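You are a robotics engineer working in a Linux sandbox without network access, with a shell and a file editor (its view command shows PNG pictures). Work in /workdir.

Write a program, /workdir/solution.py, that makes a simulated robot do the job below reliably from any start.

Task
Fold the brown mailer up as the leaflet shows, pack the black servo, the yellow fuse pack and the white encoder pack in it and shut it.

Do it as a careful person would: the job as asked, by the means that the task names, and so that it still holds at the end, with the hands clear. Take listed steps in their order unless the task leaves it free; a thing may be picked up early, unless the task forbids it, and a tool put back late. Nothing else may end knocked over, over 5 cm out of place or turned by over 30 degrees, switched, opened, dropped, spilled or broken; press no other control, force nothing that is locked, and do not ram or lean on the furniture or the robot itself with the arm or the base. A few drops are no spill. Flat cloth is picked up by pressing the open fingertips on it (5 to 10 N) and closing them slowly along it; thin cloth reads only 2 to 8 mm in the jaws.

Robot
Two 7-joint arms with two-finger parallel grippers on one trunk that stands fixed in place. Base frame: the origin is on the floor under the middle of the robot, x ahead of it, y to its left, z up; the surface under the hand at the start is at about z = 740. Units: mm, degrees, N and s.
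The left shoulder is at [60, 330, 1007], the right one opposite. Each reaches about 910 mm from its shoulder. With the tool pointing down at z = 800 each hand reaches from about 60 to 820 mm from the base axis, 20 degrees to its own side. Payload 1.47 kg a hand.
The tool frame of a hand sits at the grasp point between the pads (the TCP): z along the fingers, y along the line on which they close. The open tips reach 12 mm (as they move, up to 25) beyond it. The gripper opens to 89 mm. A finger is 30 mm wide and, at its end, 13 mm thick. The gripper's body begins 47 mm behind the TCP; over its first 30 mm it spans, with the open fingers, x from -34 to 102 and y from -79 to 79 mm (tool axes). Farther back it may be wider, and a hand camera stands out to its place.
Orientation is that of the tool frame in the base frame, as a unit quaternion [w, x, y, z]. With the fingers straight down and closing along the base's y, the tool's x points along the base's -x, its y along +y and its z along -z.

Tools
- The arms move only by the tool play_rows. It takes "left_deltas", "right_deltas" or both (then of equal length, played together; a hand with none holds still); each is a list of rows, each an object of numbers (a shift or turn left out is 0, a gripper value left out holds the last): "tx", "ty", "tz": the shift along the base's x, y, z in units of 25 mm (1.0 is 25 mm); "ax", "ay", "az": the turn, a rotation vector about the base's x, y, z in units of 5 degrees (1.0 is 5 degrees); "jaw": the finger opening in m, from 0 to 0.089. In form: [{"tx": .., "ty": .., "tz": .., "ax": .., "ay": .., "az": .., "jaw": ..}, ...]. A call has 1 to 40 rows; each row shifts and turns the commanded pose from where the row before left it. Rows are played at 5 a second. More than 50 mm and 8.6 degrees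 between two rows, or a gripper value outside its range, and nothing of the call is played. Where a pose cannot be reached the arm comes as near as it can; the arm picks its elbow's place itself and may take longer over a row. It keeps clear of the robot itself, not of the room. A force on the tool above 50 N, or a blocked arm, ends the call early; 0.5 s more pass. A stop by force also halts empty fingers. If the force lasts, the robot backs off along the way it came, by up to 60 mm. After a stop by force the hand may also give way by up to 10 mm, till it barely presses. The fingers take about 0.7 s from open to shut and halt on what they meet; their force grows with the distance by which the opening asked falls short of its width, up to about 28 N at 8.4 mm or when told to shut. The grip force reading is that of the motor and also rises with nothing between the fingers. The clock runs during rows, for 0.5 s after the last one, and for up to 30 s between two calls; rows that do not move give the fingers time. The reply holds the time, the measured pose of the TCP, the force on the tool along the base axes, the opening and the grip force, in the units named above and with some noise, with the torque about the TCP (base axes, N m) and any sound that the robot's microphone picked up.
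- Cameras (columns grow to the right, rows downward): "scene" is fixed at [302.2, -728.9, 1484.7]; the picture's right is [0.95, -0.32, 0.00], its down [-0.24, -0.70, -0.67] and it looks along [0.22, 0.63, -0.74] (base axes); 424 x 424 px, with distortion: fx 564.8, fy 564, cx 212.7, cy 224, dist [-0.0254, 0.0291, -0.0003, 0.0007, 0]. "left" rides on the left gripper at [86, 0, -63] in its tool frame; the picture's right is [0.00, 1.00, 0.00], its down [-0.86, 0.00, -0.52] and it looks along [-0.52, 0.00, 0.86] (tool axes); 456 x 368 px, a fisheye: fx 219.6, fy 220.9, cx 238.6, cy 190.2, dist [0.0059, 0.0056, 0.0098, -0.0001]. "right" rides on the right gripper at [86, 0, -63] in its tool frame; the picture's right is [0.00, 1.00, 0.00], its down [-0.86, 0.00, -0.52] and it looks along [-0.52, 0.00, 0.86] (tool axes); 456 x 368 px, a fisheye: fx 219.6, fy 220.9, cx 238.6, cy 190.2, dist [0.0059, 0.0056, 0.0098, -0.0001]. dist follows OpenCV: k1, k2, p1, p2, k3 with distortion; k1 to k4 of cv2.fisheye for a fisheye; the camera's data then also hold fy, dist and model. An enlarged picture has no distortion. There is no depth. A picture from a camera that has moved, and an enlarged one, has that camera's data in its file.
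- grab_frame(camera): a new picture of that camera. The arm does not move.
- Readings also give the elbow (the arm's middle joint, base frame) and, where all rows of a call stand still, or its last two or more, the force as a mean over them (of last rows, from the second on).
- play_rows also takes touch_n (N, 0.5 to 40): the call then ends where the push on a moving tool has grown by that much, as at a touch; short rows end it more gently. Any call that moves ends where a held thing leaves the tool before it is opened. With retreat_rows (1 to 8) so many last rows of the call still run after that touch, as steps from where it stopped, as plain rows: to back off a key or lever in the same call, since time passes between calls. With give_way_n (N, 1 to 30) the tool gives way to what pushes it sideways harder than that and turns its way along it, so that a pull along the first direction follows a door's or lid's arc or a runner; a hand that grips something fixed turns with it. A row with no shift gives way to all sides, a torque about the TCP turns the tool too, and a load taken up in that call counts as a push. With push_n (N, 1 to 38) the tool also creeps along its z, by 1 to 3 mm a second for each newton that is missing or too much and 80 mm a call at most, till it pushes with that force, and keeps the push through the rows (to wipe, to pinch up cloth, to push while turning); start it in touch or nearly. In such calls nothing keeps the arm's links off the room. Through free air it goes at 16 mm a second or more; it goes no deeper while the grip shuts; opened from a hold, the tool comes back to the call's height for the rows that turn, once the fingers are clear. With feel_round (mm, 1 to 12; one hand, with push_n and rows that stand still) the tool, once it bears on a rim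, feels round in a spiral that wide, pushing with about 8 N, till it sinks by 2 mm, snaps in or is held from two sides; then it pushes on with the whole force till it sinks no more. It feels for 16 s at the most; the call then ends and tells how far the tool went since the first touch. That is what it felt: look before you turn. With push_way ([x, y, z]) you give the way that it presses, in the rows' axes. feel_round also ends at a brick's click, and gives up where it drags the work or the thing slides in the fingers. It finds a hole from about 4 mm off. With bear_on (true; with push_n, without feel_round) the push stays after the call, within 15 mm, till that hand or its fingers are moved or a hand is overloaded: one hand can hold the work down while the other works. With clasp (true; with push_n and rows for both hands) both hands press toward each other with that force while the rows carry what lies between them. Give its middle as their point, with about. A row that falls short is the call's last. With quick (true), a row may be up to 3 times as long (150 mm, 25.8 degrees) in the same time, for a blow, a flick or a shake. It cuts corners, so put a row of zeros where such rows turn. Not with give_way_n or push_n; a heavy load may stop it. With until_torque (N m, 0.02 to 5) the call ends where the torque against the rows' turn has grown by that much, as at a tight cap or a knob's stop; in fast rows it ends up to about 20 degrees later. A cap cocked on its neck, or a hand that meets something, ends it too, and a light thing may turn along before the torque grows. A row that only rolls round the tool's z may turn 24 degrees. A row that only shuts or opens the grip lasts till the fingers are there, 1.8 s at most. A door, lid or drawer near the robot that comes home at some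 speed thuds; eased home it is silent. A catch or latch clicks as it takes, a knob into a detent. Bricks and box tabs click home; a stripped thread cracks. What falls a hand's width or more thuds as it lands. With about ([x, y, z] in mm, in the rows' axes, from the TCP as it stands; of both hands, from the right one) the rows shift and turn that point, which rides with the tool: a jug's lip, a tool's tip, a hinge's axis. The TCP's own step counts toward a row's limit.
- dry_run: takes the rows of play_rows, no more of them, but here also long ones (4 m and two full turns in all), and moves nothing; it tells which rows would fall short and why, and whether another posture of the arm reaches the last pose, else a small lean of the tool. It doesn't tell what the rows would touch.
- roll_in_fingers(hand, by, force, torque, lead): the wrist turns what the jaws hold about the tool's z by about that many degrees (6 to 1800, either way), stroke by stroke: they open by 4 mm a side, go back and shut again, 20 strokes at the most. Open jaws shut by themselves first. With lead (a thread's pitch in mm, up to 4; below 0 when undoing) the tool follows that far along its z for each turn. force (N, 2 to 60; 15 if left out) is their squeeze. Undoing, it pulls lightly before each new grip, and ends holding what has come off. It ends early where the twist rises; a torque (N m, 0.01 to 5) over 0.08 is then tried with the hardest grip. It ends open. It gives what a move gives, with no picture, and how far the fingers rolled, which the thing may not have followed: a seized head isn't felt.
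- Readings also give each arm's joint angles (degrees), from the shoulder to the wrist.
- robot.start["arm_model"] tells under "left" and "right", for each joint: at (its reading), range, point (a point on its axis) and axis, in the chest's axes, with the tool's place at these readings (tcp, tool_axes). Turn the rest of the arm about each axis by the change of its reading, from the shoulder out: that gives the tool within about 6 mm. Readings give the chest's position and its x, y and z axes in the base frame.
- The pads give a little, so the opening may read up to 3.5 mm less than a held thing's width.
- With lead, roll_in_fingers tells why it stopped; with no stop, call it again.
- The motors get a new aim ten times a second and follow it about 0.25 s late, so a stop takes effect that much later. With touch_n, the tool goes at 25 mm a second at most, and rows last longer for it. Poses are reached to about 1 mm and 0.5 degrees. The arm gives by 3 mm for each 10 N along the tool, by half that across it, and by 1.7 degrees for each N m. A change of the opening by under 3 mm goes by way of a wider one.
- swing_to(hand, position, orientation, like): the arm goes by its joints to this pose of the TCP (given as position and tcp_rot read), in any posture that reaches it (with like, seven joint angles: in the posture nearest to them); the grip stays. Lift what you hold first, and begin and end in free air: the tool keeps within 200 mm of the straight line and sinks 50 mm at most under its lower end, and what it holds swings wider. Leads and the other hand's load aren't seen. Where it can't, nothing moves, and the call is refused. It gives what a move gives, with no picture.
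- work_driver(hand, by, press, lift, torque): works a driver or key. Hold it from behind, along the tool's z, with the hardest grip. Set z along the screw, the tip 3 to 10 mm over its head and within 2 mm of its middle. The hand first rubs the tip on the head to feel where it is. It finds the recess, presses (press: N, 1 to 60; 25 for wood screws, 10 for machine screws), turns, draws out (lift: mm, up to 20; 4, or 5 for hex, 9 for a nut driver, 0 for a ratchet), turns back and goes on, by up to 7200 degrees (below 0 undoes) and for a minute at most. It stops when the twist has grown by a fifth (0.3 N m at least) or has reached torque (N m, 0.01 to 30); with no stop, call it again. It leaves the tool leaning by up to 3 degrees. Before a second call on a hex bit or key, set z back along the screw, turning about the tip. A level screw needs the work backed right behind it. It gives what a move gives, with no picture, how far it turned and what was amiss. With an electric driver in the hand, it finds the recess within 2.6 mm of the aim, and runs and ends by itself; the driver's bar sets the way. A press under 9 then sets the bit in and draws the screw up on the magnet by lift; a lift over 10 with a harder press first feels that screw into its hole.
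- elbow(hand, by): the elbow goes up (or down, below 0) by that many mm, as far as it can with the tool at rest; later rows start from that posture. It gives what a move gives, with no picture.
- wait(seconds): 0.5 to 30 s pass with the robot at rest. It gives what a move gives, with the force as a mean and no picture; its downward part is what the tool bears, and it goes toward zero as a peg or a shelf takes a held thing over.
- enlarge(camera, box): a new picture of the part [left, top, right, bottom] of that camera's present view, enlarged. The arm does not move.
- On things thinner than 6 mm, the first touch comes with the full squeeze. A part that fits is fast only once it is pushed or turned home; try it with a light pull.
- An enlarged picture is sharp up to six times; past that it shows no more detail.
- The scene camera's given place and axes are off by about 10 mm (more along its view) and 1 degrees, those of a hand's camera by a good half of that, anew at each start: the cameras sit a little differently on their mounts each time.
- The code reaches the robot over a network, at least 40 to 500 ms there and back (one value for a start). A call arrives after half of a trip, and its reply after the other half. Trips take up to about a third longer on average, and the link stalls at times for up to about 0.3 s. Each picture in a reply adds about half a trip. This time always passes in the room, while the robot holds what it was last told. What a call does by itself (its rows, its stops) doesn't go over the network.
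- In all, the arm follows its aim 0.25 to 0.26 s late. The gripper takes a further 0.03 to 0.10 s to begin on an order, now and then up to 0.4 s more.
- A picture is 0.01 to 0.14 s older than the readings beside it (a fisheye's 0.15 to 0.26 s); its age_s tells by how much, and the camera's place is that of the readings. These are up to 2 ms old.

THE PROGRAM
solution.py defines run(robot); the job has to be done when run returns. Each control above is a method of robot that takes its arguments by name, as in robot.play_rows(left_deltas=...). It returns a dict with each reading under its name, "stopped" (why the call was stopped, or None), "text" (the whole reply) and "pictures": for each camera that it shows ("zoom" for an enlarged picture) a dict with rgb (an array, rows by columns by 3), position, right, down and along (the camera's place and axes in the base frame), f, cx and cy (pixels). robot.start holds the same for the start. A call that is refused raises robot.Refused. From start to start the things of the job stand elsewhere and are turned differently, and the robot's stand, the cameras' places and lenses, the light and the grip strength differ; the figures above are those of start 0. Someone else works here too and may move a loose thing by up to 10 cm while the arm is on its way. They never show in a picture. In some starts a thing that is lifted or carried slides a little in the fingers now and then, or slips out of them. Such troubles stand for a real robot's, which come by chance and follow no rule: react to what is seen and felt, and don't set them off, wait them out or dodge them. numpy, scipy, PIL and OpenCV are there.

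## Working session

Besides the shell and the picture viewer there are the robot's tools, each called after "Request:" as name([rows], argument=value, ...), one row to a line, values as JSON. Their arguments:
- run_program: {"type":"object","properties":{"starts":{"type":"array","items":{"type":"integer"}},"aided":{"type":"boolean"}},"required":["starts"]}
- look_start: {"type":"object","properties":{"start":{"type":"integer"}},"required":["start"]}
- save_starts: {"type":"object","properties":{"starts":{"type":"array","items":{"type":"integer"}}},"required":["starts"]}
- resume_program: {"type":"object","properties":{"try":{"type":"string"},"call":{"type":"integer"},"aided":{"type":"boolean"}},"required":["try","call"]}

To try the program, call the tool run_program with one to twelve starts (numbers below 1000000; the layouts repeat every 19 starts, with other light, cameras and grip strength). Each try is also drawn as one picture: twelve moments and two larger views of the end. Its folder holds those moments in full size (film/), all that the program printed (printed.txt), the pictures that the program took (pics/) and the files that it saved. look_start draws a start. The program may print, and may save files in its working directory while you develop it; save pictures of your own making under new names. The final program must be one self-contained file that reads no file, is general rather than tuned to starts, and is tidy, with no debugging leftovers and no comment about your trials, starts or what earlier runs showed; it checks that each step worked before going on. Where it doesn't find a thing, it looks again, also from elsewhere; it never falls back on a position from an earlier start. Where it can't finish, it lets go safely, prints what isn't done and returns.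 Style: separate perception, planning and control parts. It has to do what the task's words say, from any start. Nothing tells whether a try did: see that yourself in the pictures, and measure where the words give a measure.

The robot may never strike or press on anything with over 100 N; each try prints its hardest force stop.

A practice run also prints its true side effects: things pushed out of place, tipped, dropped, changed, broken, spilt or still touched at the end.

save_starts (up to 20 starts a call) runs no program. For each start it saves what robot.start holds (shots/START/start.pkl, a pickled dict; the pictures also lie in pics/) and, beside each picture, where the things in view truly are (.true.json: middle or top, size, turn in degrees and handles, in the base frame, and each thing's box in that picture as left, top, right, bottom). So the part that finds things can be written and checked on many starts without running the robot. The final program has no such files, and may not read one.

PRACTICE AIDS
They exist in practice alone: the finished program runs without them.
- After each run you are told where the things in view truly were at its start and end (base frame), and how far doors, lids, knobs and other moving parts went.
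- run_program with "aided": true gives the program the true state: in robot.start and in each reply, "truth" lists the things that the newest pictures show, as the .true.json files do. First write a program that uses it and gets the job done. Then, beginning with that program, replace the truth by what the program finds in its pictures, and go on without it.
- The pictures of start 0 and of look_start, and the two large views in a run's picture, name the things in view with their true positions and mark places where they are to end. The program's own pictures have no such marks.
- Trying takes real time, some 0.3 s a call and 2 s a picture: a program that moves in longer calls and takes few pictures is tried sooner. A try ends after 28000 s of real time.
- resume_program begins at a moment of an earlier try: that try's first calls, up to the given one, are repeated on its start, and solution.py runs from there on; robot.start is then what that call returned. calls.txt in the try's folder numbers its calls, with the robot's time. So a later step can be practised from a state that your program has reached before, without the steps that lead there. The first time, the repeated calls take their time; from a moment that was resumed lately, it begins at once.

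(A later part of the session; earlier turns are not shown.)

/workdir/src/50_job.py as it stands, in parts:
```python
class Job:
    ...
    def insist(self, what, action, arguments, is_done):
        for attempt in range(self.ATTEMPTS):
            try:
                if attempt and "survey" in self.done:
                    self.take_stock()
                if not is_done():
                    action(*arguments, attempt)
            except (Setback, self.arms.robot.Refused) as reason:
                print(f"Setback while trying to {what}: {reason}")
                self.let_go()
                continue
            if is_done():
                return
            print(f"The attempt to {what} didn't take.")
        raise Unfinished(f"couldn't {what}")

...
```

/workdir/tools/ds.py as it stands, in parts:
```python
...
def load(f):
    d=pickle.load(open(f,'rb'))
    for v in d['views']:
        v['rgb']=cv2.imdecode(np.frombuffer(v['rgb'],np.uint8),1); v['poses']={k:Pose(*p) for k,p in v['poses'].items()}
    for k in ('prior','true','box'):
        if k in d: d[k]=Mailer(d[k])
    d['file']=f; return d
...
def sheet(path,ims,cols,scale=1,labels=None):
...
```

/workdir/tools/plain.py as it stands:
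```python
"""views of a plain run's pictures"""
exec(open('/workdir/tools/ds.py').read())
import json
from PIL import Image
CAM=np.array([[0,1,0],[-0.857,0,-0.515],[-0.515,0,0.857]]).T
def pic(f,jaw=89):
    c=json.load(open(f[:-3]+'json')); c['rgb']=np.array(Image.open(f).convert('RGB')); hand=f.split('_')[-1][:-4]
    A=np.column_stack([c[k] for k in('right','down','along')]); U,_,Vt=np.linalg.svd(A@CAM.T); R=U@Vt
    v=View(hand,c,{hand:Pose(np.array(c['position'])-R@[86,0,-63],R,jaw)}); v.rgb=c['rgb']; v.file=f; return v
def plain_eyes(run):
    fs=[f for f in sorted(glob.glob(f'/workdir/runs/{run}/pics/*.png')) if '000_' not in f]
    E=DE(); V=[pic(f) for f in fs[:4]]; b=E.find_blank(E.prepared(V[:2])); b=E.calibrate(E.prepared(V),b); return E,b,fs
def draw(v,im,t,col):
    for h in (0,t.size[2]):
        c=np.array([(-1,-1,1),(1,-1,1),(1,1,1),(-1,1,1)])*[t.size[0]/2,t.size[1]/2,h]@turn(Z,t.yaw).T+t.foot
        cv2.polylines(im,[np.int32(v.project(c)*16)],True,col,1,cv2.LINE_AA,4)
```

```bash
cd /workdir; grep -H "Setback" runs/05[6-9]*/log.txt runs/06[1-3]*/log.txt | grep -v "held thing left\|isn't in the fingers\|059_" | sed 's/runs.//; s/.log.txt//; s/Setback while trying to//' | cut -c1-150; ls -d runs/*start2 runs/*start21 runs/*start40 | tail -8; awk '$2>215 && $2<238 || $2>470 && $2<495' runs/066_start40/calls.txt | tr '\n' ';'; ls runs/066_start40/film
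```

```text
056_start3: crease the back wall: the blank doesn't follow the hands
056_start6: pack the black servo: the black servo is no longer where it was seen
056_start7: shut the lid: the left hand fell short
056_start7: shut the lid: the left hand fell short
056_start7: shut the lid: the left hand fell short
056_start7: shut the lid: the left hand fell short
056_start8: pack the yellow fuse pack: the left hand fell short
057_start20: shut the lid: the mailer isn't to be made out
057_start20: shut the lid: the mailer isn't to be made out
057_start20: shut the lid: the mailer isn't to be made out
057_start20: shut the lid: the mailer isn't to be made out
057_start27: fold the left ears in: stopped in row 5 (left hand): the force on the tool passed its limit at 50 N (the readings are from after the stop
057_start30: shut the lid: stopped in row 8 (right hand): the force on the tool passed its limit at 52 N (the readings are from after the stop); the c
058_start26: roll the left side in: the mailer isn't to be made out
058_start26: roll the left side in: it found no way there; nothing moved
058_start26: roll the left side in: it found no way there; nothing moved
058_start26: roll the left side in: it found no way there; nothing moved
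058_start35: roll the left side in: stopped in row 5 (left hand): the force on the tool passed its limit at 50 N (the readings are from after the stop
058_start35: roll the left side in: stopped in row 4 (left hand): the force on the tool passed its limit at 50 N (the readings are from after the stop
058_start35: roll the left side in: stopped in row 5 (left hand): the force on the tool passed its limit at 50 N (the readings are from after the stop
061_start26: raise the back wall: the right hand fell short
061_start35: shut the lid: the right hand fell short
061_start35: shut the lid: the right hand fell short
061_start35: shut the lid: the right hand fell short
061_start38: shut the lid: the right hand fell short
061_start38: shut the lid: the right hand fell short
061_start38: shut the lid: the right hand fell short
061_start42: shut the lid: the right hand fell short
061_start42: shut the lid: the right hand fell short
061_start42: shut the lid: the right hand fell short
061_start43: shut the lid: the right hand fell short
061_start43: shut the lid: the right hand fell short
061_start43: shut the lid: the right hand fell short
062_start43: shut the lid: the mailer isn't to be made out
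063_start48: shut the lid: stopped in row 9 (right hand): the force on the tool passed its limit at 51 N (the readings are from after the stop); the c
runs/052_start2
runs/053_start2
runs/056_start2
runs/058_start21
runs/059_start40
runs/060_start40
runs/061_start40
runs/066_start40
63 218.3 s swing_to;64 220.7 s play_rows;65 220.8 s grab_frame;66 221.0 s grab_frame;67 223.0 s play_rows;68 224.0 s play_rows;69 225.7 s play_rows;70 226.6 s play_rows;71 228.2 s play_rows;72 230.8 s play_rows;73 232.2 s play_rows;74 233.0 s play_rows;75 234.5 s play_rows;76 235.3 s play_rows;77 236.9 s play_rows;78 237.1 s grab_frame;79 237.3 s grab_frame;197 471.6 s play_rows;198 476.1 s swing_to;199 478.2 s play_rows;200 478.3 s grab_frame;201 478.5 s grab_frame;202 480.8 s play_rows;203 482.4 s play_rows;204 483.6 s play_rows;205 484.7 s play_rows;206 484.8 s grab_frame;207 485.0 s grab_frame;208 486.8 s play_rows;209 488.2 s play_rows;210 490.3 s play_rows;211 491.8 s play_rows;212 492.6 s play_rows;213 494.0 s play_rows;00_0s.png
01_52s.png
02_91s.png
03_124s.png
04_169s.png
05_233s.png
06_307s.png
07_392s.png
08_485s.png
09_606s.png
10_791s.png
11_972s.png
```

```bash
cd /workdir; cat > tmp/show2.py <<'E'
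exec(open('/workdir/tools/plain.py').read())
ims=[];lab=[]
for k in (12,13,27,28):
    d=load(glob.glob(f'/workdir/runs/066_start40/v{k:03d}_*.pkl')[0])
    for v in d['views']: ims.append(np.uint8(255*(v['rgb']/255)**0.75)); lab.append(f"{k} {v['hand']}")
sheet('/workdir/tmp/s.png',ims,4,0.9,lab)
E
python3 tmp/show2.py
```

```text
(no output)
```

View /workdir/tmp/s.png

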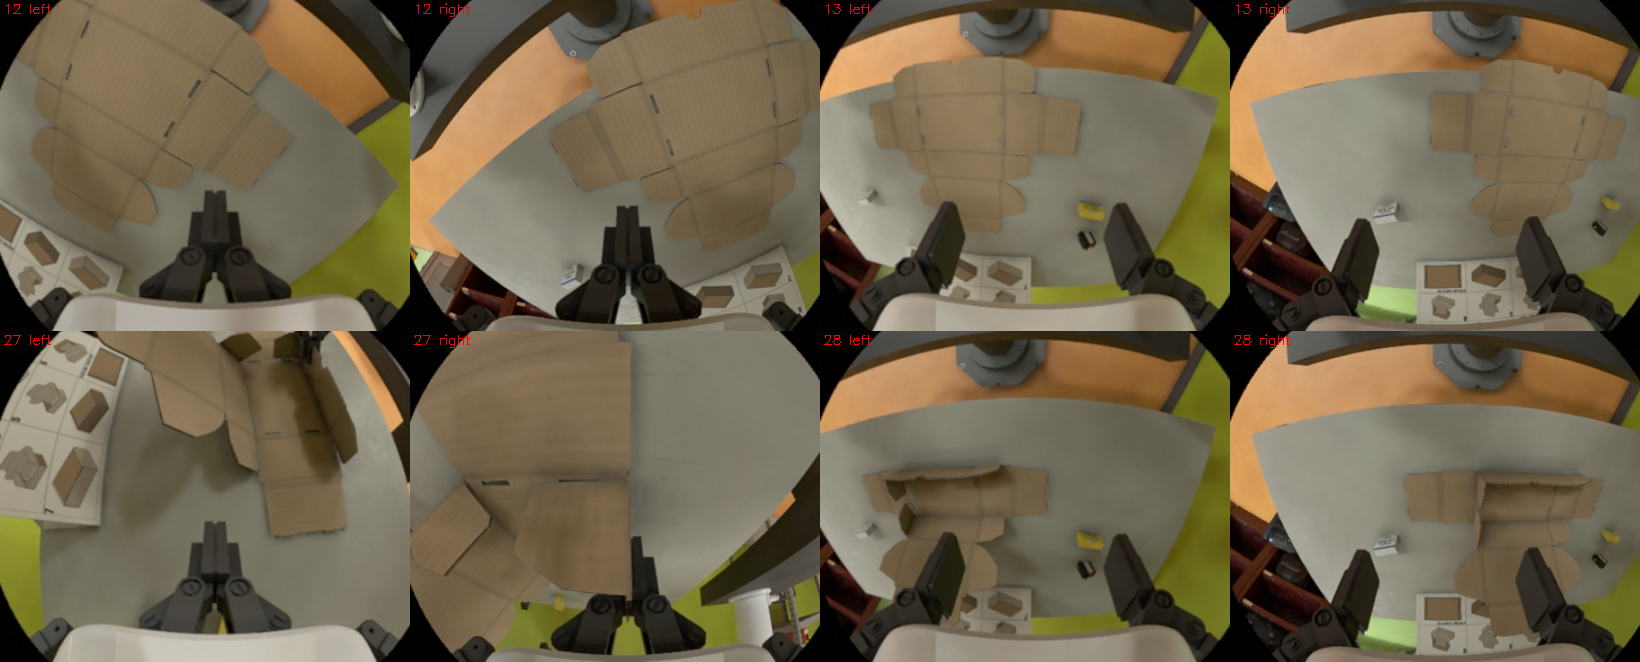

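View /workdir/runs/066_start40/film.png

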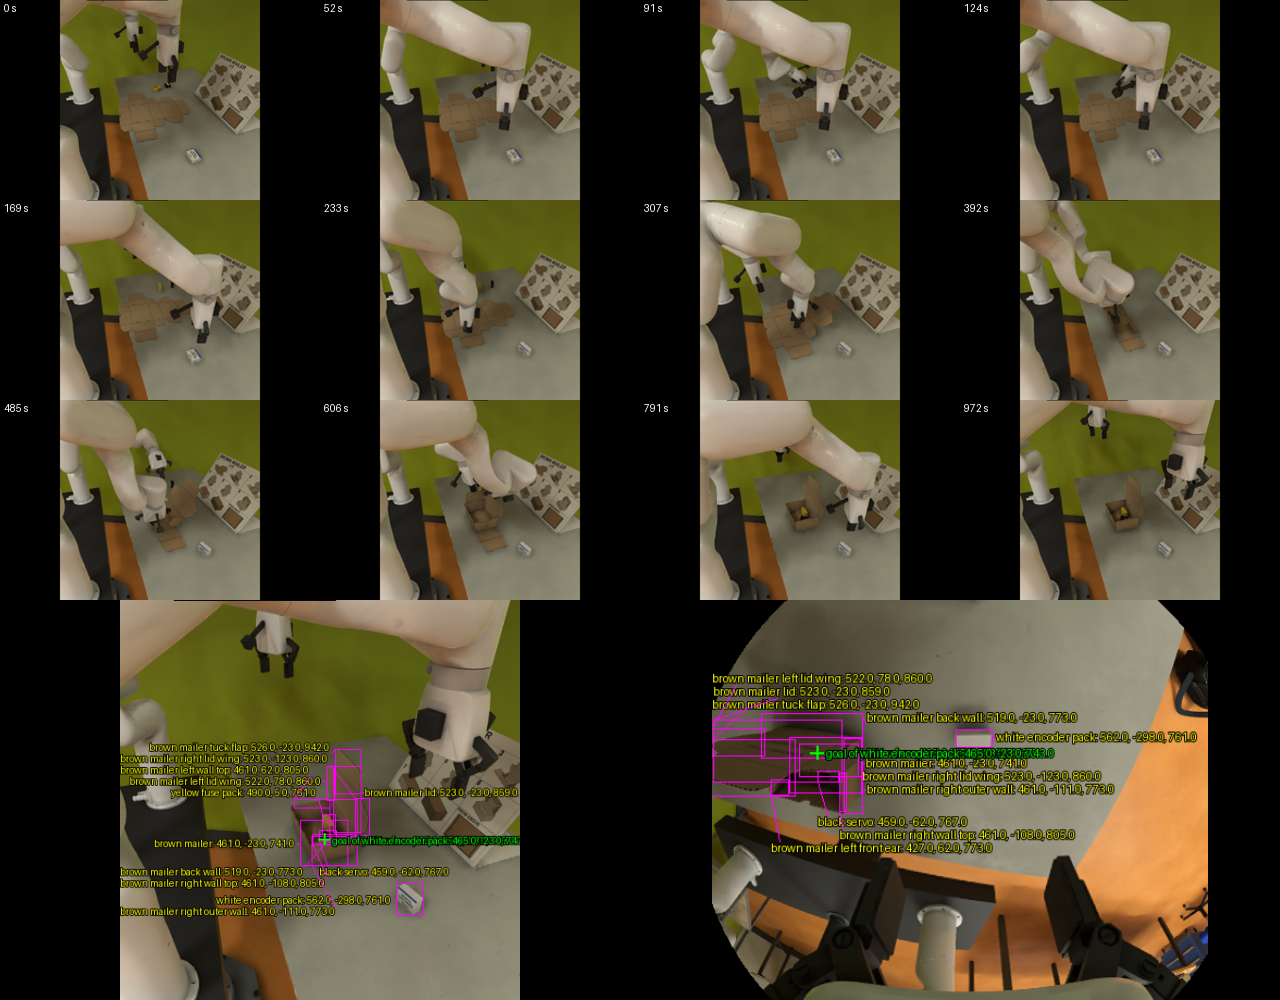

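```bash
cd /workdir; ls; wc -l src/*; cmp solution.py old/solution_064.py && echo same; cat src/50_job.py
```

```text
old
pics
runs
shots
solution.py
src
start0
tmp
tools
  316 src/10_geometry.py
  553 src/20_perception.py
  390 src/30_planning.py
  173 src/40_control.py
  655 src/50_job.py
 2087 total
same


class Job:
    """Carries the job out step by step, and looks at the result of each."""

    ATTEMPTS = 4

    def __init__(self, robot):
        self.arms = Arms(robot)
        self.eyes = Eyes(robot, self.arms)
        self.box = self.places = None
        self.things, self.done = {}, set()
        self.to_open, self.picked_at, self.stage = {}, {}, {}

    def steps(self):
        """What is to be done, how, and how to tell that it is."""
        def at_least(angle, *creases):
            return lambda: all(self.box[crease] >= angle for crease in creases)

        def noted(what):
            return lambda: what in self.done

        steps = [("find the mailer and the things", self.survey, (), noted("survey")),
                 ("make room for the blank", self.make_room, (), noted("room")),
                 ("crease the back wall", self.crease_back, (), at_least(17, "back wall")),
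                 ("raise the front wall", self.raise_front, (), at_least(75, "front wall")),
                 ("raise the back wall", self.raise_back, (), at_least(52, "back wall"))]
        steps += [(f"fold the {hand} ears in", self.fold_ears, (hand,),
                   at_least(72, f"{hand} front ear", f"{hand} back ear")) for hand in HANDS[::-1]]
        steps += [(f"roll the {hand} side in", self.roll_side, (hand,), noted(hand)) for hand in HANDS]
        steps += [(f"pack the {name}", self.pack, (name,), noted(name)) for name in SLOTS]
        steps += [(f"fold the {hand} lid wing in", self.fold_wing, (hand,),
                   at_least(80, f"{hand} lid wing")) for hand in HANDS]
        return steps + [("bend the tuck flap", self.bend_tuck, (), at_least(30, "tuck flap")),
                        ("shut the lid", self.shut, (), noted("shut"))]

    def carry_out(self):
        steps = self.steps()
        for index, (what, action, arguments, is_done) in enumerate(steps):
            try:
                self.insist(what, action, arguments, is_done)
            except Unfinished as reason:
                self.let_go()
                print(f"Stopped: {reason}. Not done: " + "; ".join(step[0] for step in steps[index:]))
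                return
        print("The mailer is folded, packed and shut.")

    def insist(self, what, action, arguments, is_done):
        for attempt in range(self.ATTEMPTS):
            try:
                if attempt and "survey" in self.done:
                    self.take_stock()
                if not is_done():
                    action(*arguments, attempt)
            except (Setback, self.arms.robot.Refused) as reason:
                print(f"Setback while trying to {what}: {reason}")
                self.let_go()
                continue
            if is_done():
                return
            print(f"The attempt to {what} didn't take.")
        raise Unfinished(f"couldn't {what}")

    # ---- Moves in the mailer's frame

    def go(self, hand, *poses, **options):
        return self.arms.follow(hand, [self.box.to_base(pose) for pose in poses], **options)

    def clear_way(self, hand, pose):
        """Goals that take a hand to a base-frame pose, over the mailer if need be."""
        start = self.arms.aim[hand].opened(None)
        ways = [[pose]] + [[at_least_high(start, height), at_least_high(pose, height), pose]
                           for height in (170, 230, 290)]
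        if self.box is None:
            return ways[0]
        return max(ways, key=lambda way: min(clearance(self.arms.route(hand, way), self.box), 20) // 4)

    def withdraw(self, hand, heading=30):
        """Takes a hand out to its side, where it turns and the arm is straightened."""
        rest = rest_pose(hand, heading)
        old = max(self.arms.heading[hand], least_heading(hand, rest.p) + 5)
        self.arms.travel({hand: self.clear_way(hand, rest_pose(hand, old))})
        self.arms.swing(hand, rest)

    def bring(self, poses):
        """Brings hands to base-frame poses in free air."""
        for hand, pose in poses.items():
            heading = wound(hand, pose)
            if (abs(heading - self.arms.heading[hand]) > 75 or self.arms.is_twisted(hand)
                    and np.linalg.norm(pose.p - self.arms.aim[hand].p) > 60):
                self.withdraw(hand, max(heading, 30))
        self.arms.travel({hand: self.clear_way(hand, pose) for hand, pose in poses.items()})

    def come(self, poses):
        self.bring({hand: self.box.to_base(pose) for hand, pose in poses.items()})

    def look(self, *loose):
        self.box = self.eyes.track(self.box, loose)

    def take_stock(self):
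        """Looks at the mailer afresh, from high above."""
        self.bring({hand: overview_pose(hand, self.box["x"] - 110) for hand in HANDS})
        if self.box["tuck flap"] > 30:
            self.look("lid")
        elif self.box["left front ear"] > 70:
            self.look("back wall", *[hand for hand in HANDS if hand not in self.done])
        else:
            self.look("rocked", "back wall", "front wall")

    def approach(self, plan, *loose, leeway=15, move=None):
        """Brings hands to the poses that the plan gives, until the mailer is seen to stay put."""
        for _ in range(3):
            before = self.box
            (move or self.come)(plan())
            self.look(*loose)
            if self.box.near(before, leeway, leeway / 2):
                return
        raise Setback("the mailer doesn't stay where it was seen")

    def expect(self, changes):
        self.box = self.box.but(changes)

    def press(self, hand, pose, newtons):
        self.arms.touch_down(hand, self.box.to_base(pose))
        self.arms.bear_down(hand, newtons)
        self.expect({"rocked": 0})

    def lift_off(self, hand, height):
        self.arms.set_aim(hand, self.arms.pose(hand))
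        self.arms.shift(hand, 0, 0, height)

    def pinch(self, hand, pose, gap, thickness=CARD):
        self.go(hand, pose.opened(gap), step=18)
        self.to_open[hand] = gap
        self.arms.grip(hand, 0, still=2)
        if self.arms.width(hand) > thickness + 3:
            raise Setback(f"the {hand} hand holds more than it should")

    def release(self, hand, distance=80):
        self.arms.set_aim(hand, self.arms.pose(hand))
        self.arms.grip(hand, self.to_open[hand])
        del self.to_open[hand]
        self.arms.follow(hand, [self.arms.aim[hand].backed(distance)])

    def slide_to(self, hand, place):
        """Slides the box, by the wall that the hand holds, to the given place."""
        goal = self.box.but({key: place[key] for key in ("x", "y", "yaw")})
        held = self.arms.aim[hand].turned(goal.axes @ self.box.axes.T, self.box.origin)
        self.arms.follow(hand, [held.moved(goal.origin - self.box.origin).opened(None)],
                         step=12, degrees=3)
        self.box = goal

    def let_go(self):
        """Puts back what is carried, opens what is pinched and takes both hands clear."""
        for hand in HANDS:
            try:
                self.arms.set_aim(hand, self.arms.pose(hand))
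                if hand in self.picked_at:
                    self.put_back(hand)
                elif hand in self.to_open:
                    self.release(hand, 110)
                elif self.arms.aim[hand].p[2] < TABLE_Z + 260:
                    self.arms.follow(hand, [self.arms.aim[hand].backed(70).opened(None)], step=20)
                self.arms.shift(hand, 0, 0, 30)
            except (Setback, self.arms.robot.Refused) as reason:
                print(f"The {hand} hand isn't clear: {reason}")

    # ---- Finding things and making room

    def survey(self, attempt):
        for hand in HANDS:
            self.arms.swing(hand, rest_pose(hand))
        self.bring({hand: overview_pose(hand, 400 + 50 * attempt) for hand in HANDS})
        views = self.eyes.views(HANDS)
        self.box = self.eyes.find_blank(views)
        for hand in HANDS[::-1]:
            self.arms.travel({OTHER[hand]: [rest_pose(OTHER[hand])], hand: [survey_pose(hand, self.box)]})
            views += self.eyes.views([hand])
        self.box = self.eyes.calibrate(views, self.box)
        for name in BODIES:
            self.place(name, self.eyes.find_thing(name, views, self.box), self.box.origin)
        self.done.add("survey")

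    def make_room(self, attempt):
        def blocking():
            return [thing.name for thing in self.things.values()
                    if in_the_way(thing.x, thing.y, self.places.swept)]

        self.places = choose_places(self.box, self.eyes.table, self.things.values())
        for name in blocking()[::-1 if attempt % 2 else 1]:
            self.park(name)
        if not blocking():
            self.done.add("room")

    def drag_to_edge(self):
        """Drags the blank under the fingertips of both hands; the strokes allow for their slip."""
        place, follows, stroke = self.places.at_edge, 0.87, None

        def pose(hand, share, height=0):
            return drag_pose(hand, self.box.toward(place, share)).moved(0, 0, height)

        def distance_to(box):
            return max(np.linalg.norm(drag_pose(hand, box).p - pose(hand, 0).p) for hand in HANDS)

        for _ in range(9):
            self.approach(lambda: {hand: pose(hand, 0, 140) for hand in HANDS}, "rocked",
                          leeway=30, move=self.bring)
            if self.box.near(place, 5, 3, sideways=15):
                return
            if stroke:
                follows = (follows + np.clip(distance_to(before) / stroke, 0.25, 0.95)) / 2
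            before, length = self.box, distance_to(place)
            slip = min(length * (1 / follows - 1) / 2 + 3, 28) / length
            stroke = length * (1 + 2 * slip)
            self.arms.travel({hand: [pose(hand, -slip, 45)] for hand in HANDS})
            for hand in HANDS:
                self.arms.touch_down(hand, pose(hand, -slip))
            touch = {hand: self.arms.aim[hand].p[2] - pose(hand, 0).p[2] for hand in HANDS}
            shares = [-slip, *np.linspace(-slip, 1 + slip, int(stroke / 10) + 3), 1 + slip]
            self.arms.play({hand: [pose(hand, share, touch[hand] - 8) for share in shares]
                            for hand in HANDS})
            self.arms.travel({hand: [pose(hand, 1 + slip, 35)] for hand in HANDS})
            self.expect({**place, "rocked": 0})
        raise Setback("the blank doesn't follow the hands")

    def stand_by_at_edge(self, hold):
        """The blank overhangs, the right hand is over the place where it will hold it."""
        def overhangs():
            return self.box.near(self.places.at_edge, 7, 5, sideways=25)

        for _ in range(3):
            if not overhangs():
                self.drag_to_edge()
            self.come({"left": watch_pose("left").moved(-30, 20, -30)})
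            self.approach(lambda: {"right": hold.moved(0, 0, 90)}, "rocked")
            if overhangs():
                return
        raise Setback("the blank doesn't stay at the table's edge")

    # ---- Front and back wall

    def slip_under(self, hand, pose):
        self.come({hand: pose.moved(-5, 0, 0).backed(60)})
        self.go(hand, pose.moved(-5, 0, 0), pose.moved(-1, 0, 0), step=15)

    def crease_back(self, attempt):
        """Bends the back wall's crease a little, so that a finger will go under the lid."""
        self.stand_by_at_edge(back_wall_press("right"))
        self.press("right", back_wall_press("right"), 22)
        start, peak = lift_pose("left", 0), 72 + 5 * attempt
        self.slip_under("left", start)
        self.go("left", *sweep(lambda a: lift_pose("left", a), 0, peak), step=20, still=3)
        self.go("left", *sweep(lambda a: lift_pose("left", a), peak, 35, peak, 25), step=30, still=3)
        self.go("left", lift_pose("left", 25).moved(-30, 0, 0), lift_pose("left", 25).moved(-40, 0, 90))
        self.lift_off("right", 90)
        self.expect({"back wall": 26})
        self.come({"left": watch_pose("left").moved(-30, 20, -30)})
        self.look("back wall", "rocked")

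    def raise_front(self, attempt):
        hand = "left"
        self.stand_by_at_edge(base_press("right"))
        self.press("right", base_press("right"), 17)

        def pose(angle):
            return front_wall_pose(hand, self.box, angle)

        first, peak = max(0, self.box["front wall"] - 18), 153
        self.slip_under(hand, pose(first))
        self.go(hand, *sweep(pose, first, 130), step=15)
        self.go(hand, *sweep(pose, 130, peak), step=2.5, still=3)
        self.arms.wait(5 + 3 * attempt)
        self.go(hand, *sweep(pose, peak, 66), step=15)
        self.go(hand, pose(66).moved(-20, 0, 80))
        self.lift_off("right", 90)
        self.expect({"front wall": 86, "left front ear": -12, "right front ear": -12})
        self.come({hand: watch_pose(hand)})
        self.look("front wall", "rocked")

    def hold_front(self, hand):
        self.pinch(hand, front_pinch(hand, self.box), 40)
        self.expect({"front wall": 88, "rocked": 0})
        self.go(hand, front_pinch(hand, self.box).moved(0, 0, -1), step=15, still=2)

    def raise_back(self, attempt):
        hand, hold = "right", flap_press("left")

        def pose(angle):
            return back_wall_pose(hand, self.box, angle)

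        def first():
            return self.box["back wall"] - 8

        if not self.box.near(self.places.at_back, 25, 8):
            self.withdraw(hand, 270)
            self.approach(lambda: {"left": front_pinch("left", self.box).backed(75).opened(40)}, "rocked")
            self.hold_front("left")
            self.slide_to("left", self.places.at_back)
            self.release("left")
        self.approach(lambda: {"left": hold.moved(0, 0, 130),
                               hand: pose(first()).backed(60).moved(0, 0, 50)}, "back wall", "rocked")
        self.press("left", hold, 16)
        self.go(hand, pose(first()).backed(60), pose(first()))
        self.go(hand, *sweep(pose, first(), 90), step=25, still=2)
        self.go(hand, *sweep(pose, 90, 136 + 3 * attempt), step=25, still=20)
        self.go(hand, *sweep(pose, 136, 62), step=30)
        self.go(hand, pose(62).backed(70))
        self.lift_off("left", 110)
        self.expect({"back wall": 69})
        self.withdraw(hand, 270)
        self.look("back wall")

    # ---- Ears and sides

    def fold_ears(self, hand, attempt):
        holder, s = OTHER[hand], SIDE[hand]

        def stand_off():
            return ear_pose(hand, self.box, "back", 0).moved(14, 85 * s, 105)

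        self.approach(lambda: {holder: front_pinch(holder, self.box).backed(75).opened(40),
                               hand: stand_off()}, "back wall")
        self.hold_front(holder)
        if not self.box.near(self.places.at_work, 20, 6):
            self.withdraw(hand, 90)
            self.slide_to(holder, self.places.at_work)
        self.approach(lambda: {hand: stand_off()}, "back wall")
        for end, toward_edge in (("back", 14), ("front", -14)):
            name = f"{hand} {end} ear"
            if self.box[name] >= 72:
                continue

            def pose(angle):
                return ear_pose(hand, self.box, end, angle)

            first = max(0, self.box[name] - 15)
            start = pose(first).moved(toward_edge, 0, 0)
            self.go(hand, start.moved(0, 55 * s, 45) if end == "back" else start.moved(0, 0, 60), step=25)
            self.go(hand, start, step=18)
            self.go(hand, *sweep(pose, first, 168 if end == "back" else 165), step=12, still=15)
            self.go(hand, *sweep(pose, 165, 70), step=15)
            self.go(hand, pose(70).moved(-15 if end == "back" else 0, 30 * s, 65), step=25)
            self.expect({name: 92})
        self.release(holder)
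        self.expect({"front wall": 86})
        self.come({hand: stand_off()})
        self.look(f"{hand} front ear", f"{hand} back ear", "back wall")

    def hold_lid(self, holder):
        self.pinch(holder, lid_pinch(holder, self.box), 50)

    def roll_side(self, hand, attempt):
        holder, s = OTHER[hand], SIDE[hand]
        is_rolled = self.box[f"{hand} inner wall"] > 30
        cage = caging_poses(hand, is_rolled and self.box[f"{hand} outer wall"] < 75)

        def stand_off():
            if is_rolled:
                return cage[0].backed(90)
            return flap_pose(hand, self.box, 19).backed(130).moved(0, 18 * s, 0)

        self.approach(lambda: {holder: lid_pinch(holder, self.box).backed(80).opened(50),
                               hand: stand_off()}, "back wall")
        self.hold_lid(holder)
        self.go(holder, *sweep(lambda a: lid_pinch(holder, self.box.but({"back wall": a})),
                               self.box["back wall"], 89), step=12, still=3)
        self.expect({"back wall": 89})
        self.look()
        if not is_rolled:
            self.roll_flap(hand)
        self.lock_side(hand, cage)
        self.release(holder, 90)
        self.expect({**side_angles(hand, "standing"), "back wall": 86,
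                     f"{hand} front ear": 89.5, f"{hand} back ear": 89.5})
        self.come({hand: watch_pose(hand)})
        self.look(hand, "back wall")
        if self.arms.clicks and self.box[f"{hand} outer wall"] > 80:
            self.done.add(hand)
            self.arms.clicks = 0

    def roll_flap(self, hand):
        """The hand that holds the lid tilts the box, and the other gets under the flap and rolls it."""
        holder, s = OTHER[hand], SIDE[hand]
        level = self.arms.aim[holder]
        far_edge = self.box.origin + self.box.axes @ Y * -88 * s

        def flap(angle):
            return flap_pose(hand, self.box, angle)

        def tilt(*angles):
            self.arms.follow(holder, [level.turned(turn(self.box.axes @ X * s, angle), far_edge)
                                      for angle in angles], still=2)

        tilt(4.5, 9)
        self.go(hand, flap(19).moved(0, 18 * s, 0).backed(90), flap(19).moved(0, 8 * s, 0))
        self.go(hand, flap(31), step=8, still=1)
        tilt(4.5, 0)
        self.go(hand, *sweep(flap, 31, 90), step=15, still=2)
        self.go(hand, roll_pose(hand, self.box, -15), step=8)
        self.go(hand, *sweep(lambda a: roll_pose(hand, self.box, a), -15, 85), step=10, still=2)

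    def lock_side(self, hand, cage):
        """Swings the inner wall home and presses its tabs into their slots."""
        self.to_open[hand] = 80
        *closing, shut = closing_poses(hand)
        self.go(hand, *cage, step=6)
        for pose, step in zip(closing, (6, 4, 4, 4)):
            self.go(hand, pose, step=step)
        self.go(hand, shut.opened(0), still=3)
        self.arms.grip(hand, self.to_open.pop(hand), still=2)
        self.arms.shift(hand, 0, 0, 115)
        self.arms.grip(hand, 0)
        top = wall_top_press(hand)
        self.go(hand, top.moved(0, 0, 10), step=20, still=2)
        self.go(hand, top.moved(0, 0, -12), step=2, touch_n=14)
        self.lift_off(hand, 80)

    # ---- Packing

    def hand_for(self, spot):
        return "left" if spot[1] > self.box["y"] else "right"

    def neighbours(self, name):
        return [thing for thing in self.things.values() if thing.name not in self.done | {name}]

    def lane(self, hand, pose):
        """A pose like the given one and level with it, but well to the side of the box."""
        u = self.box.from_base(pose.p)[0]
        point = self.box.origin + self.box.axes @ [min(u, 200), 270 * SIDE[hand], 150]
        more = max(0, least_heading(hand, point) + 5 - wound(hand, pose))
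        return Pose(point, turn(Z, more * SIDE[hand]) @ pose.R, None)

    def glance(self, hand, name):
        return self.eyes.find_thing(name, self.eyes.views([hand]), self.box, self.things.get(name))

    def look_for(self, name, spot, height):
        """Looks at a spot of the table from above; gives the thing if it is to be seen there."""
        hand = self.hand_for(spot)
        pose = sighting_pose(hand, spot, height)
        self.bring({OTHER[hand]: rest_pose(OTHER[hand])})
        self.arms.travel({hand: self.clear_way(hand, self.lane(hand, self.arms.aim[hand]))})
        if self.arms.is_twisted(hand):
            self.withdraw(hand)
        self.arms.travel({hand: [self.lane(hand, pose)]})
        self.arms.travel({hand: self.clear_way(hand, pose)})
        return self.glance(hand, name)

    def search_table(self, name, last_seen):
        """Looks over the whole table, beginning where the thing was last seen."""
        spots = search_spots(self.box, self.eyes.table)
        for spot in sorted(spots, key=lambda spot: np.linalg.norm(spot - last_seen)):
            thing = self.look_for(name, spot, 210)
            if thing:
                return thing
        return None

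    def place(self, name, thing, last_seen):
        """Notes where a thing has been seen; if it hasn't, it is searched for."""
        thing = thing or self.search_table(name, last_seen)
        if thing is None:
            raise Setback(f"the {name} isn't to be seen")
        self.things[name] = thing

    def sight(self, name):
        """Looks at a thing from close above, and tells which hand is to take it."""
        for _ in range(4):
            spot = self.things[name].foot
            thing = self.look_for(name, spot, 150)
            self.place(name, thing, spot)
            if thing and np.linalg.norm(thing.foot - spot) < 60:
                return self.hand_for(spot)
        raise Setback(f"the {name} doesn't stay where it was seen")

    def pick(self, hand, name, choices):
        """Takes the thing with the first of the grasps that is free and in reach, if any is."""
        for _ in range(4):
            thing = self.things[name]
            for grasp in sorted(choices(thing), key=lambda g: wound(hand, g.pose) > 200):
                pose = grasp.pose.opened(min(grasp.width + 24, 85))
                way = [pose.backed(75), pose]
                if (0 < wound(hand, way[0]) - least_heading(hand, way[0].p) < 330
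                        and clearance(self.arms.route(hand, way), self.box, self.neighbours(name)) > 6
                        and self.arms.reaches(hand, way)):
                    break
            else:
                return None
            self.arms.travel({hand: way[:1]})
            seen = self.glance(hand, name)
            if seen is None:
                raise Setback(f"the {name} is no longer where it was seen")
            self.things[name] = seen
            if (np.linalg.norm(seen.foot - thing.foot) < 12 and abs(wrap(seen.yaw - thing.yaw, 180)) < 9
                    and np.allclose(seen.size, thing.size, atol=5)):
                break
        else:
            raise Setback(f"the {name} doesn't stay where it was seen")
        pose = pose.moved(seen.foot - thing.foot)
        self.arms.follow(hand, [pose.backed(45)])
        if self.arms.follow(hand, [pose], step=5, touch_n=6):
            raise Setback(f"a finger met something beside the {name}")
        self.picked_at[hand] = pose
        self.arms.grip(hand, 0, still=2)
        self.check_held(hand, name, grasp)
        return grasp

    def check_held(self, hand, name, grasp):
        if not grasp.width - 9 < self.arms.width(hand) < grasp.width + 7:
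            raise Setback(f"the {name} isn't in the fingers")

    def lower(self, hand, pose):
        """Lowers what a hand carries until it rests, and lets go of it."""
        pose = pose.opened(None)
        self.arms.follow(hand, [pose.backed(4), pose.moved(0, 0, -3)], step=5, touch_n=3, carrying=True)
        if self.arms.aim[hand].p[2] > pose.p[2] + 30:
            raise Setback("what the hand carries has met something too soon")
        self.arms.grip(hand, self.arms.width(hand) + 9)
        del self.picked_at[hand]
        self.arms.follow(hand, [self.arms.aim[hand].backed(95)], step=20)

    def carry(self, hand, name, grasp, way, pose):
        self.arms.shift(hand, 0, 0, 85, step=20, carrying=True)
        self.arms.travel({hand: [goal.opened(None) for goal in way + [pose.backed(85)]]}, carrying=True)
        self.check_held(hand, name, grasp)
        self.lower(hand, pose)

    def put_back(self, hand):
        """Returns what a hand carries to where it was taken from."""
        pose = self.picked_at[hand].opened(None)
        if self.arms.width(hand) < 10:
            del self.picked_at[hand]
            self.arms.follow(hand, [self.arms.aim[hand].backed(70).opened(None)], step=20)
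            return
        if np.linalg.norm(self.arms.aim[hand].p - pose.p) > 20:
            self.arms.follow(hand, [self.arms.aim[hand].backed(50).opened(None)], step=20)
            self.arms.travel({hand: self.clear_way(hand, pose.backed(70))})
        self.lower(hand, pose)

    def park(self, name):
        """Puts a thing at a free and handy place on the table."""
        hand = self.sight(name)
        spots = parking_spots(hand, self.things[name], self.neighbours(name), self.places, self.eyes.table)
        if not spots:
            raise Setback(f"there is no free place for the {name}")
        ways = (False,) if name == "black servo" else (False, True)
        grasp = self.pick(hand, name, lambda thing: [
            grasp for leans in ((0,), (18, -18), (35, -35)) for lengthwise in ways
            for grasp in grasps(hand, thing, lengthwise, leans)])
        if grasp is None:
            raise Setback(f"the {name} can't be reached")
        pose = parking_pose(hand, name, spots[0], grasp)
        self.carry(hand, name, grasp, [], pose)
        self.things[name] = self.things[name].carried(grasp.pose, pose)
        self.place(name, self.glance(hand, name), pose.p)

    def is_in_box(self, name, *hands):
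        self.come({hand: inspection_pose(hand) for hand in hands})
        self.look()
        return self.eyes.is_packed(name, self.box)

    def pack(self, name, attempt):
        slot = SLOTS[name]
        if (name in self.stage and self.is_in_box(name, *HANDS)
                or self.stage.get(name) == "set in" and not self.search_table(name, self.box.origin)):
            self.done.add(name)
            return
        for other in self.neighbours(name):
            if attempt and np.linalg.norm(other.foot - self.things[name].foot) < 85:
                self.park(other.name)
        for _ in range(2):
            hand = self.sight(name)
            grasp = self.pick(hand, name, lambda thing: grasps(
                hand, thing, slot.lengthwise, (slot.lean, slot.lean + 10)))
            if grasp is not None:
                break
            self.park(name)
        else:
            raise Setback(f"the {name} can't be reached")
        pose = self.box.to_base(slot_pose(hand, slot, grasp))
        way = [self.lane(hand, self.arms.aim[hand]), self.lane(hand, pose.backed(85))]
        self.stage[name] = "lifted"
        self.carry(hand, name, grasp, way, pose)
        self.stage[name] = "set in"
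        if self.is_in_box(name, hand):
            self.done.add(name)

    # ---- The lid

    def fold_wing(self, hand, attempt):
        holder, name = OTHER[hand], f"{hand} lid wing"

        def pose(angle):
            return wing_pose(hand, self.box, angle)

        def start():
            return pose(max(0, self.box[name] - 15)).moved(16, 0, 0)

        self.approach(lambda: {holder: lid_pinch(holder, self.box).backed(80).opened(50),
                               hand: start().backed(80)}, "back wall")
        self.hold_lid(holder)
        self.look()
        self.go(hand, start(), step=20)
        self.go(hand, *sweep(pose, max(0, self.box[name] - 15), 165), step=12, still=15)
        self.go(hand, *sweep(pose, 165, 70), step=15)
        self.go(hand, pose(70).backed(70))
        self.release(holder, 90)
        self.expect({name: 92})
        self.look(name)

    def bend_tuck(self, attempt):
        hand, holder = "right", "left"
        self.approach(lambda: {holder: side_pinch(holder, self.box).backed(70).opened(32),
                               hand: tuck_pinch(hand, self.box).backed(90).opened(40)}, "back wall")
        self.pinch(holder, side_pinch(holder, self.box), 32, 10)
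        self.arms.shift(holder, 0, 0, -1)
        self.look()
        self.pinch(hand, tuck_pinch(hand, self.box), 40)
        rest = self.box["lid"]

        def pose(angle):
            return tuck_pinch(hand, self.box.but({"lid": rest - 0.07 * angle, "tuck flap": angle}))

        self.go(hand, *sweep(pose, self.box["tuck flap"], 102 + 4 * attempt), step=15, still=12)
        self.go(hand, *sweep(pose, 102, 48), step=15, still=1)
        self.release(hand, 60)
        self.release(holder, 70)
        self.expect({"tuck flap": 47, "back wall": 84})
        self.withdraw(holder)
        self.look("tuck flap", "back wall")

    def shut(self, attempt):
        hand, holder, hold = "right", "left", side_press("left")

        def stand_off():
            return shutting_strokes(hand, self.box)[0][0][0].backed(45)

        loose = ["lid"] * (lid_gap(self.box) < HALF_OPEN) + ["tuck flap"] * (lid_gap(self.box) > AJAR)
        self.approach(lambda: {holder: hold.moved(10, 45, 95), hand: stand_off()}, *loose)
        self.go(holder, hold.moved(0, 8, 25))
        self.press(holder, hold, 13)
        for poses, step in shutting_strokes(hand, self.box):
            self.go(hand, *poses, step=step, still=2)
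        self.arms.wait(9 + 7 * attempt)
        self.lift_off(hand, 80)
        self.lift_off(holder, 60)
        self.expect({"lid": 177 - self.box["back wall"], "tuck flap": 88})
        self.come({side: watch_pose(side) for side in HANDS})
        self.look("lid")
        if lid_gap(self.box) < 8:
            self.done.add("shut")
        elif lid_gap(self.box) > AJAR:
            self.expect({"tuck flap": 45})


def run(robot):
    Job(robot).carry_out()
```

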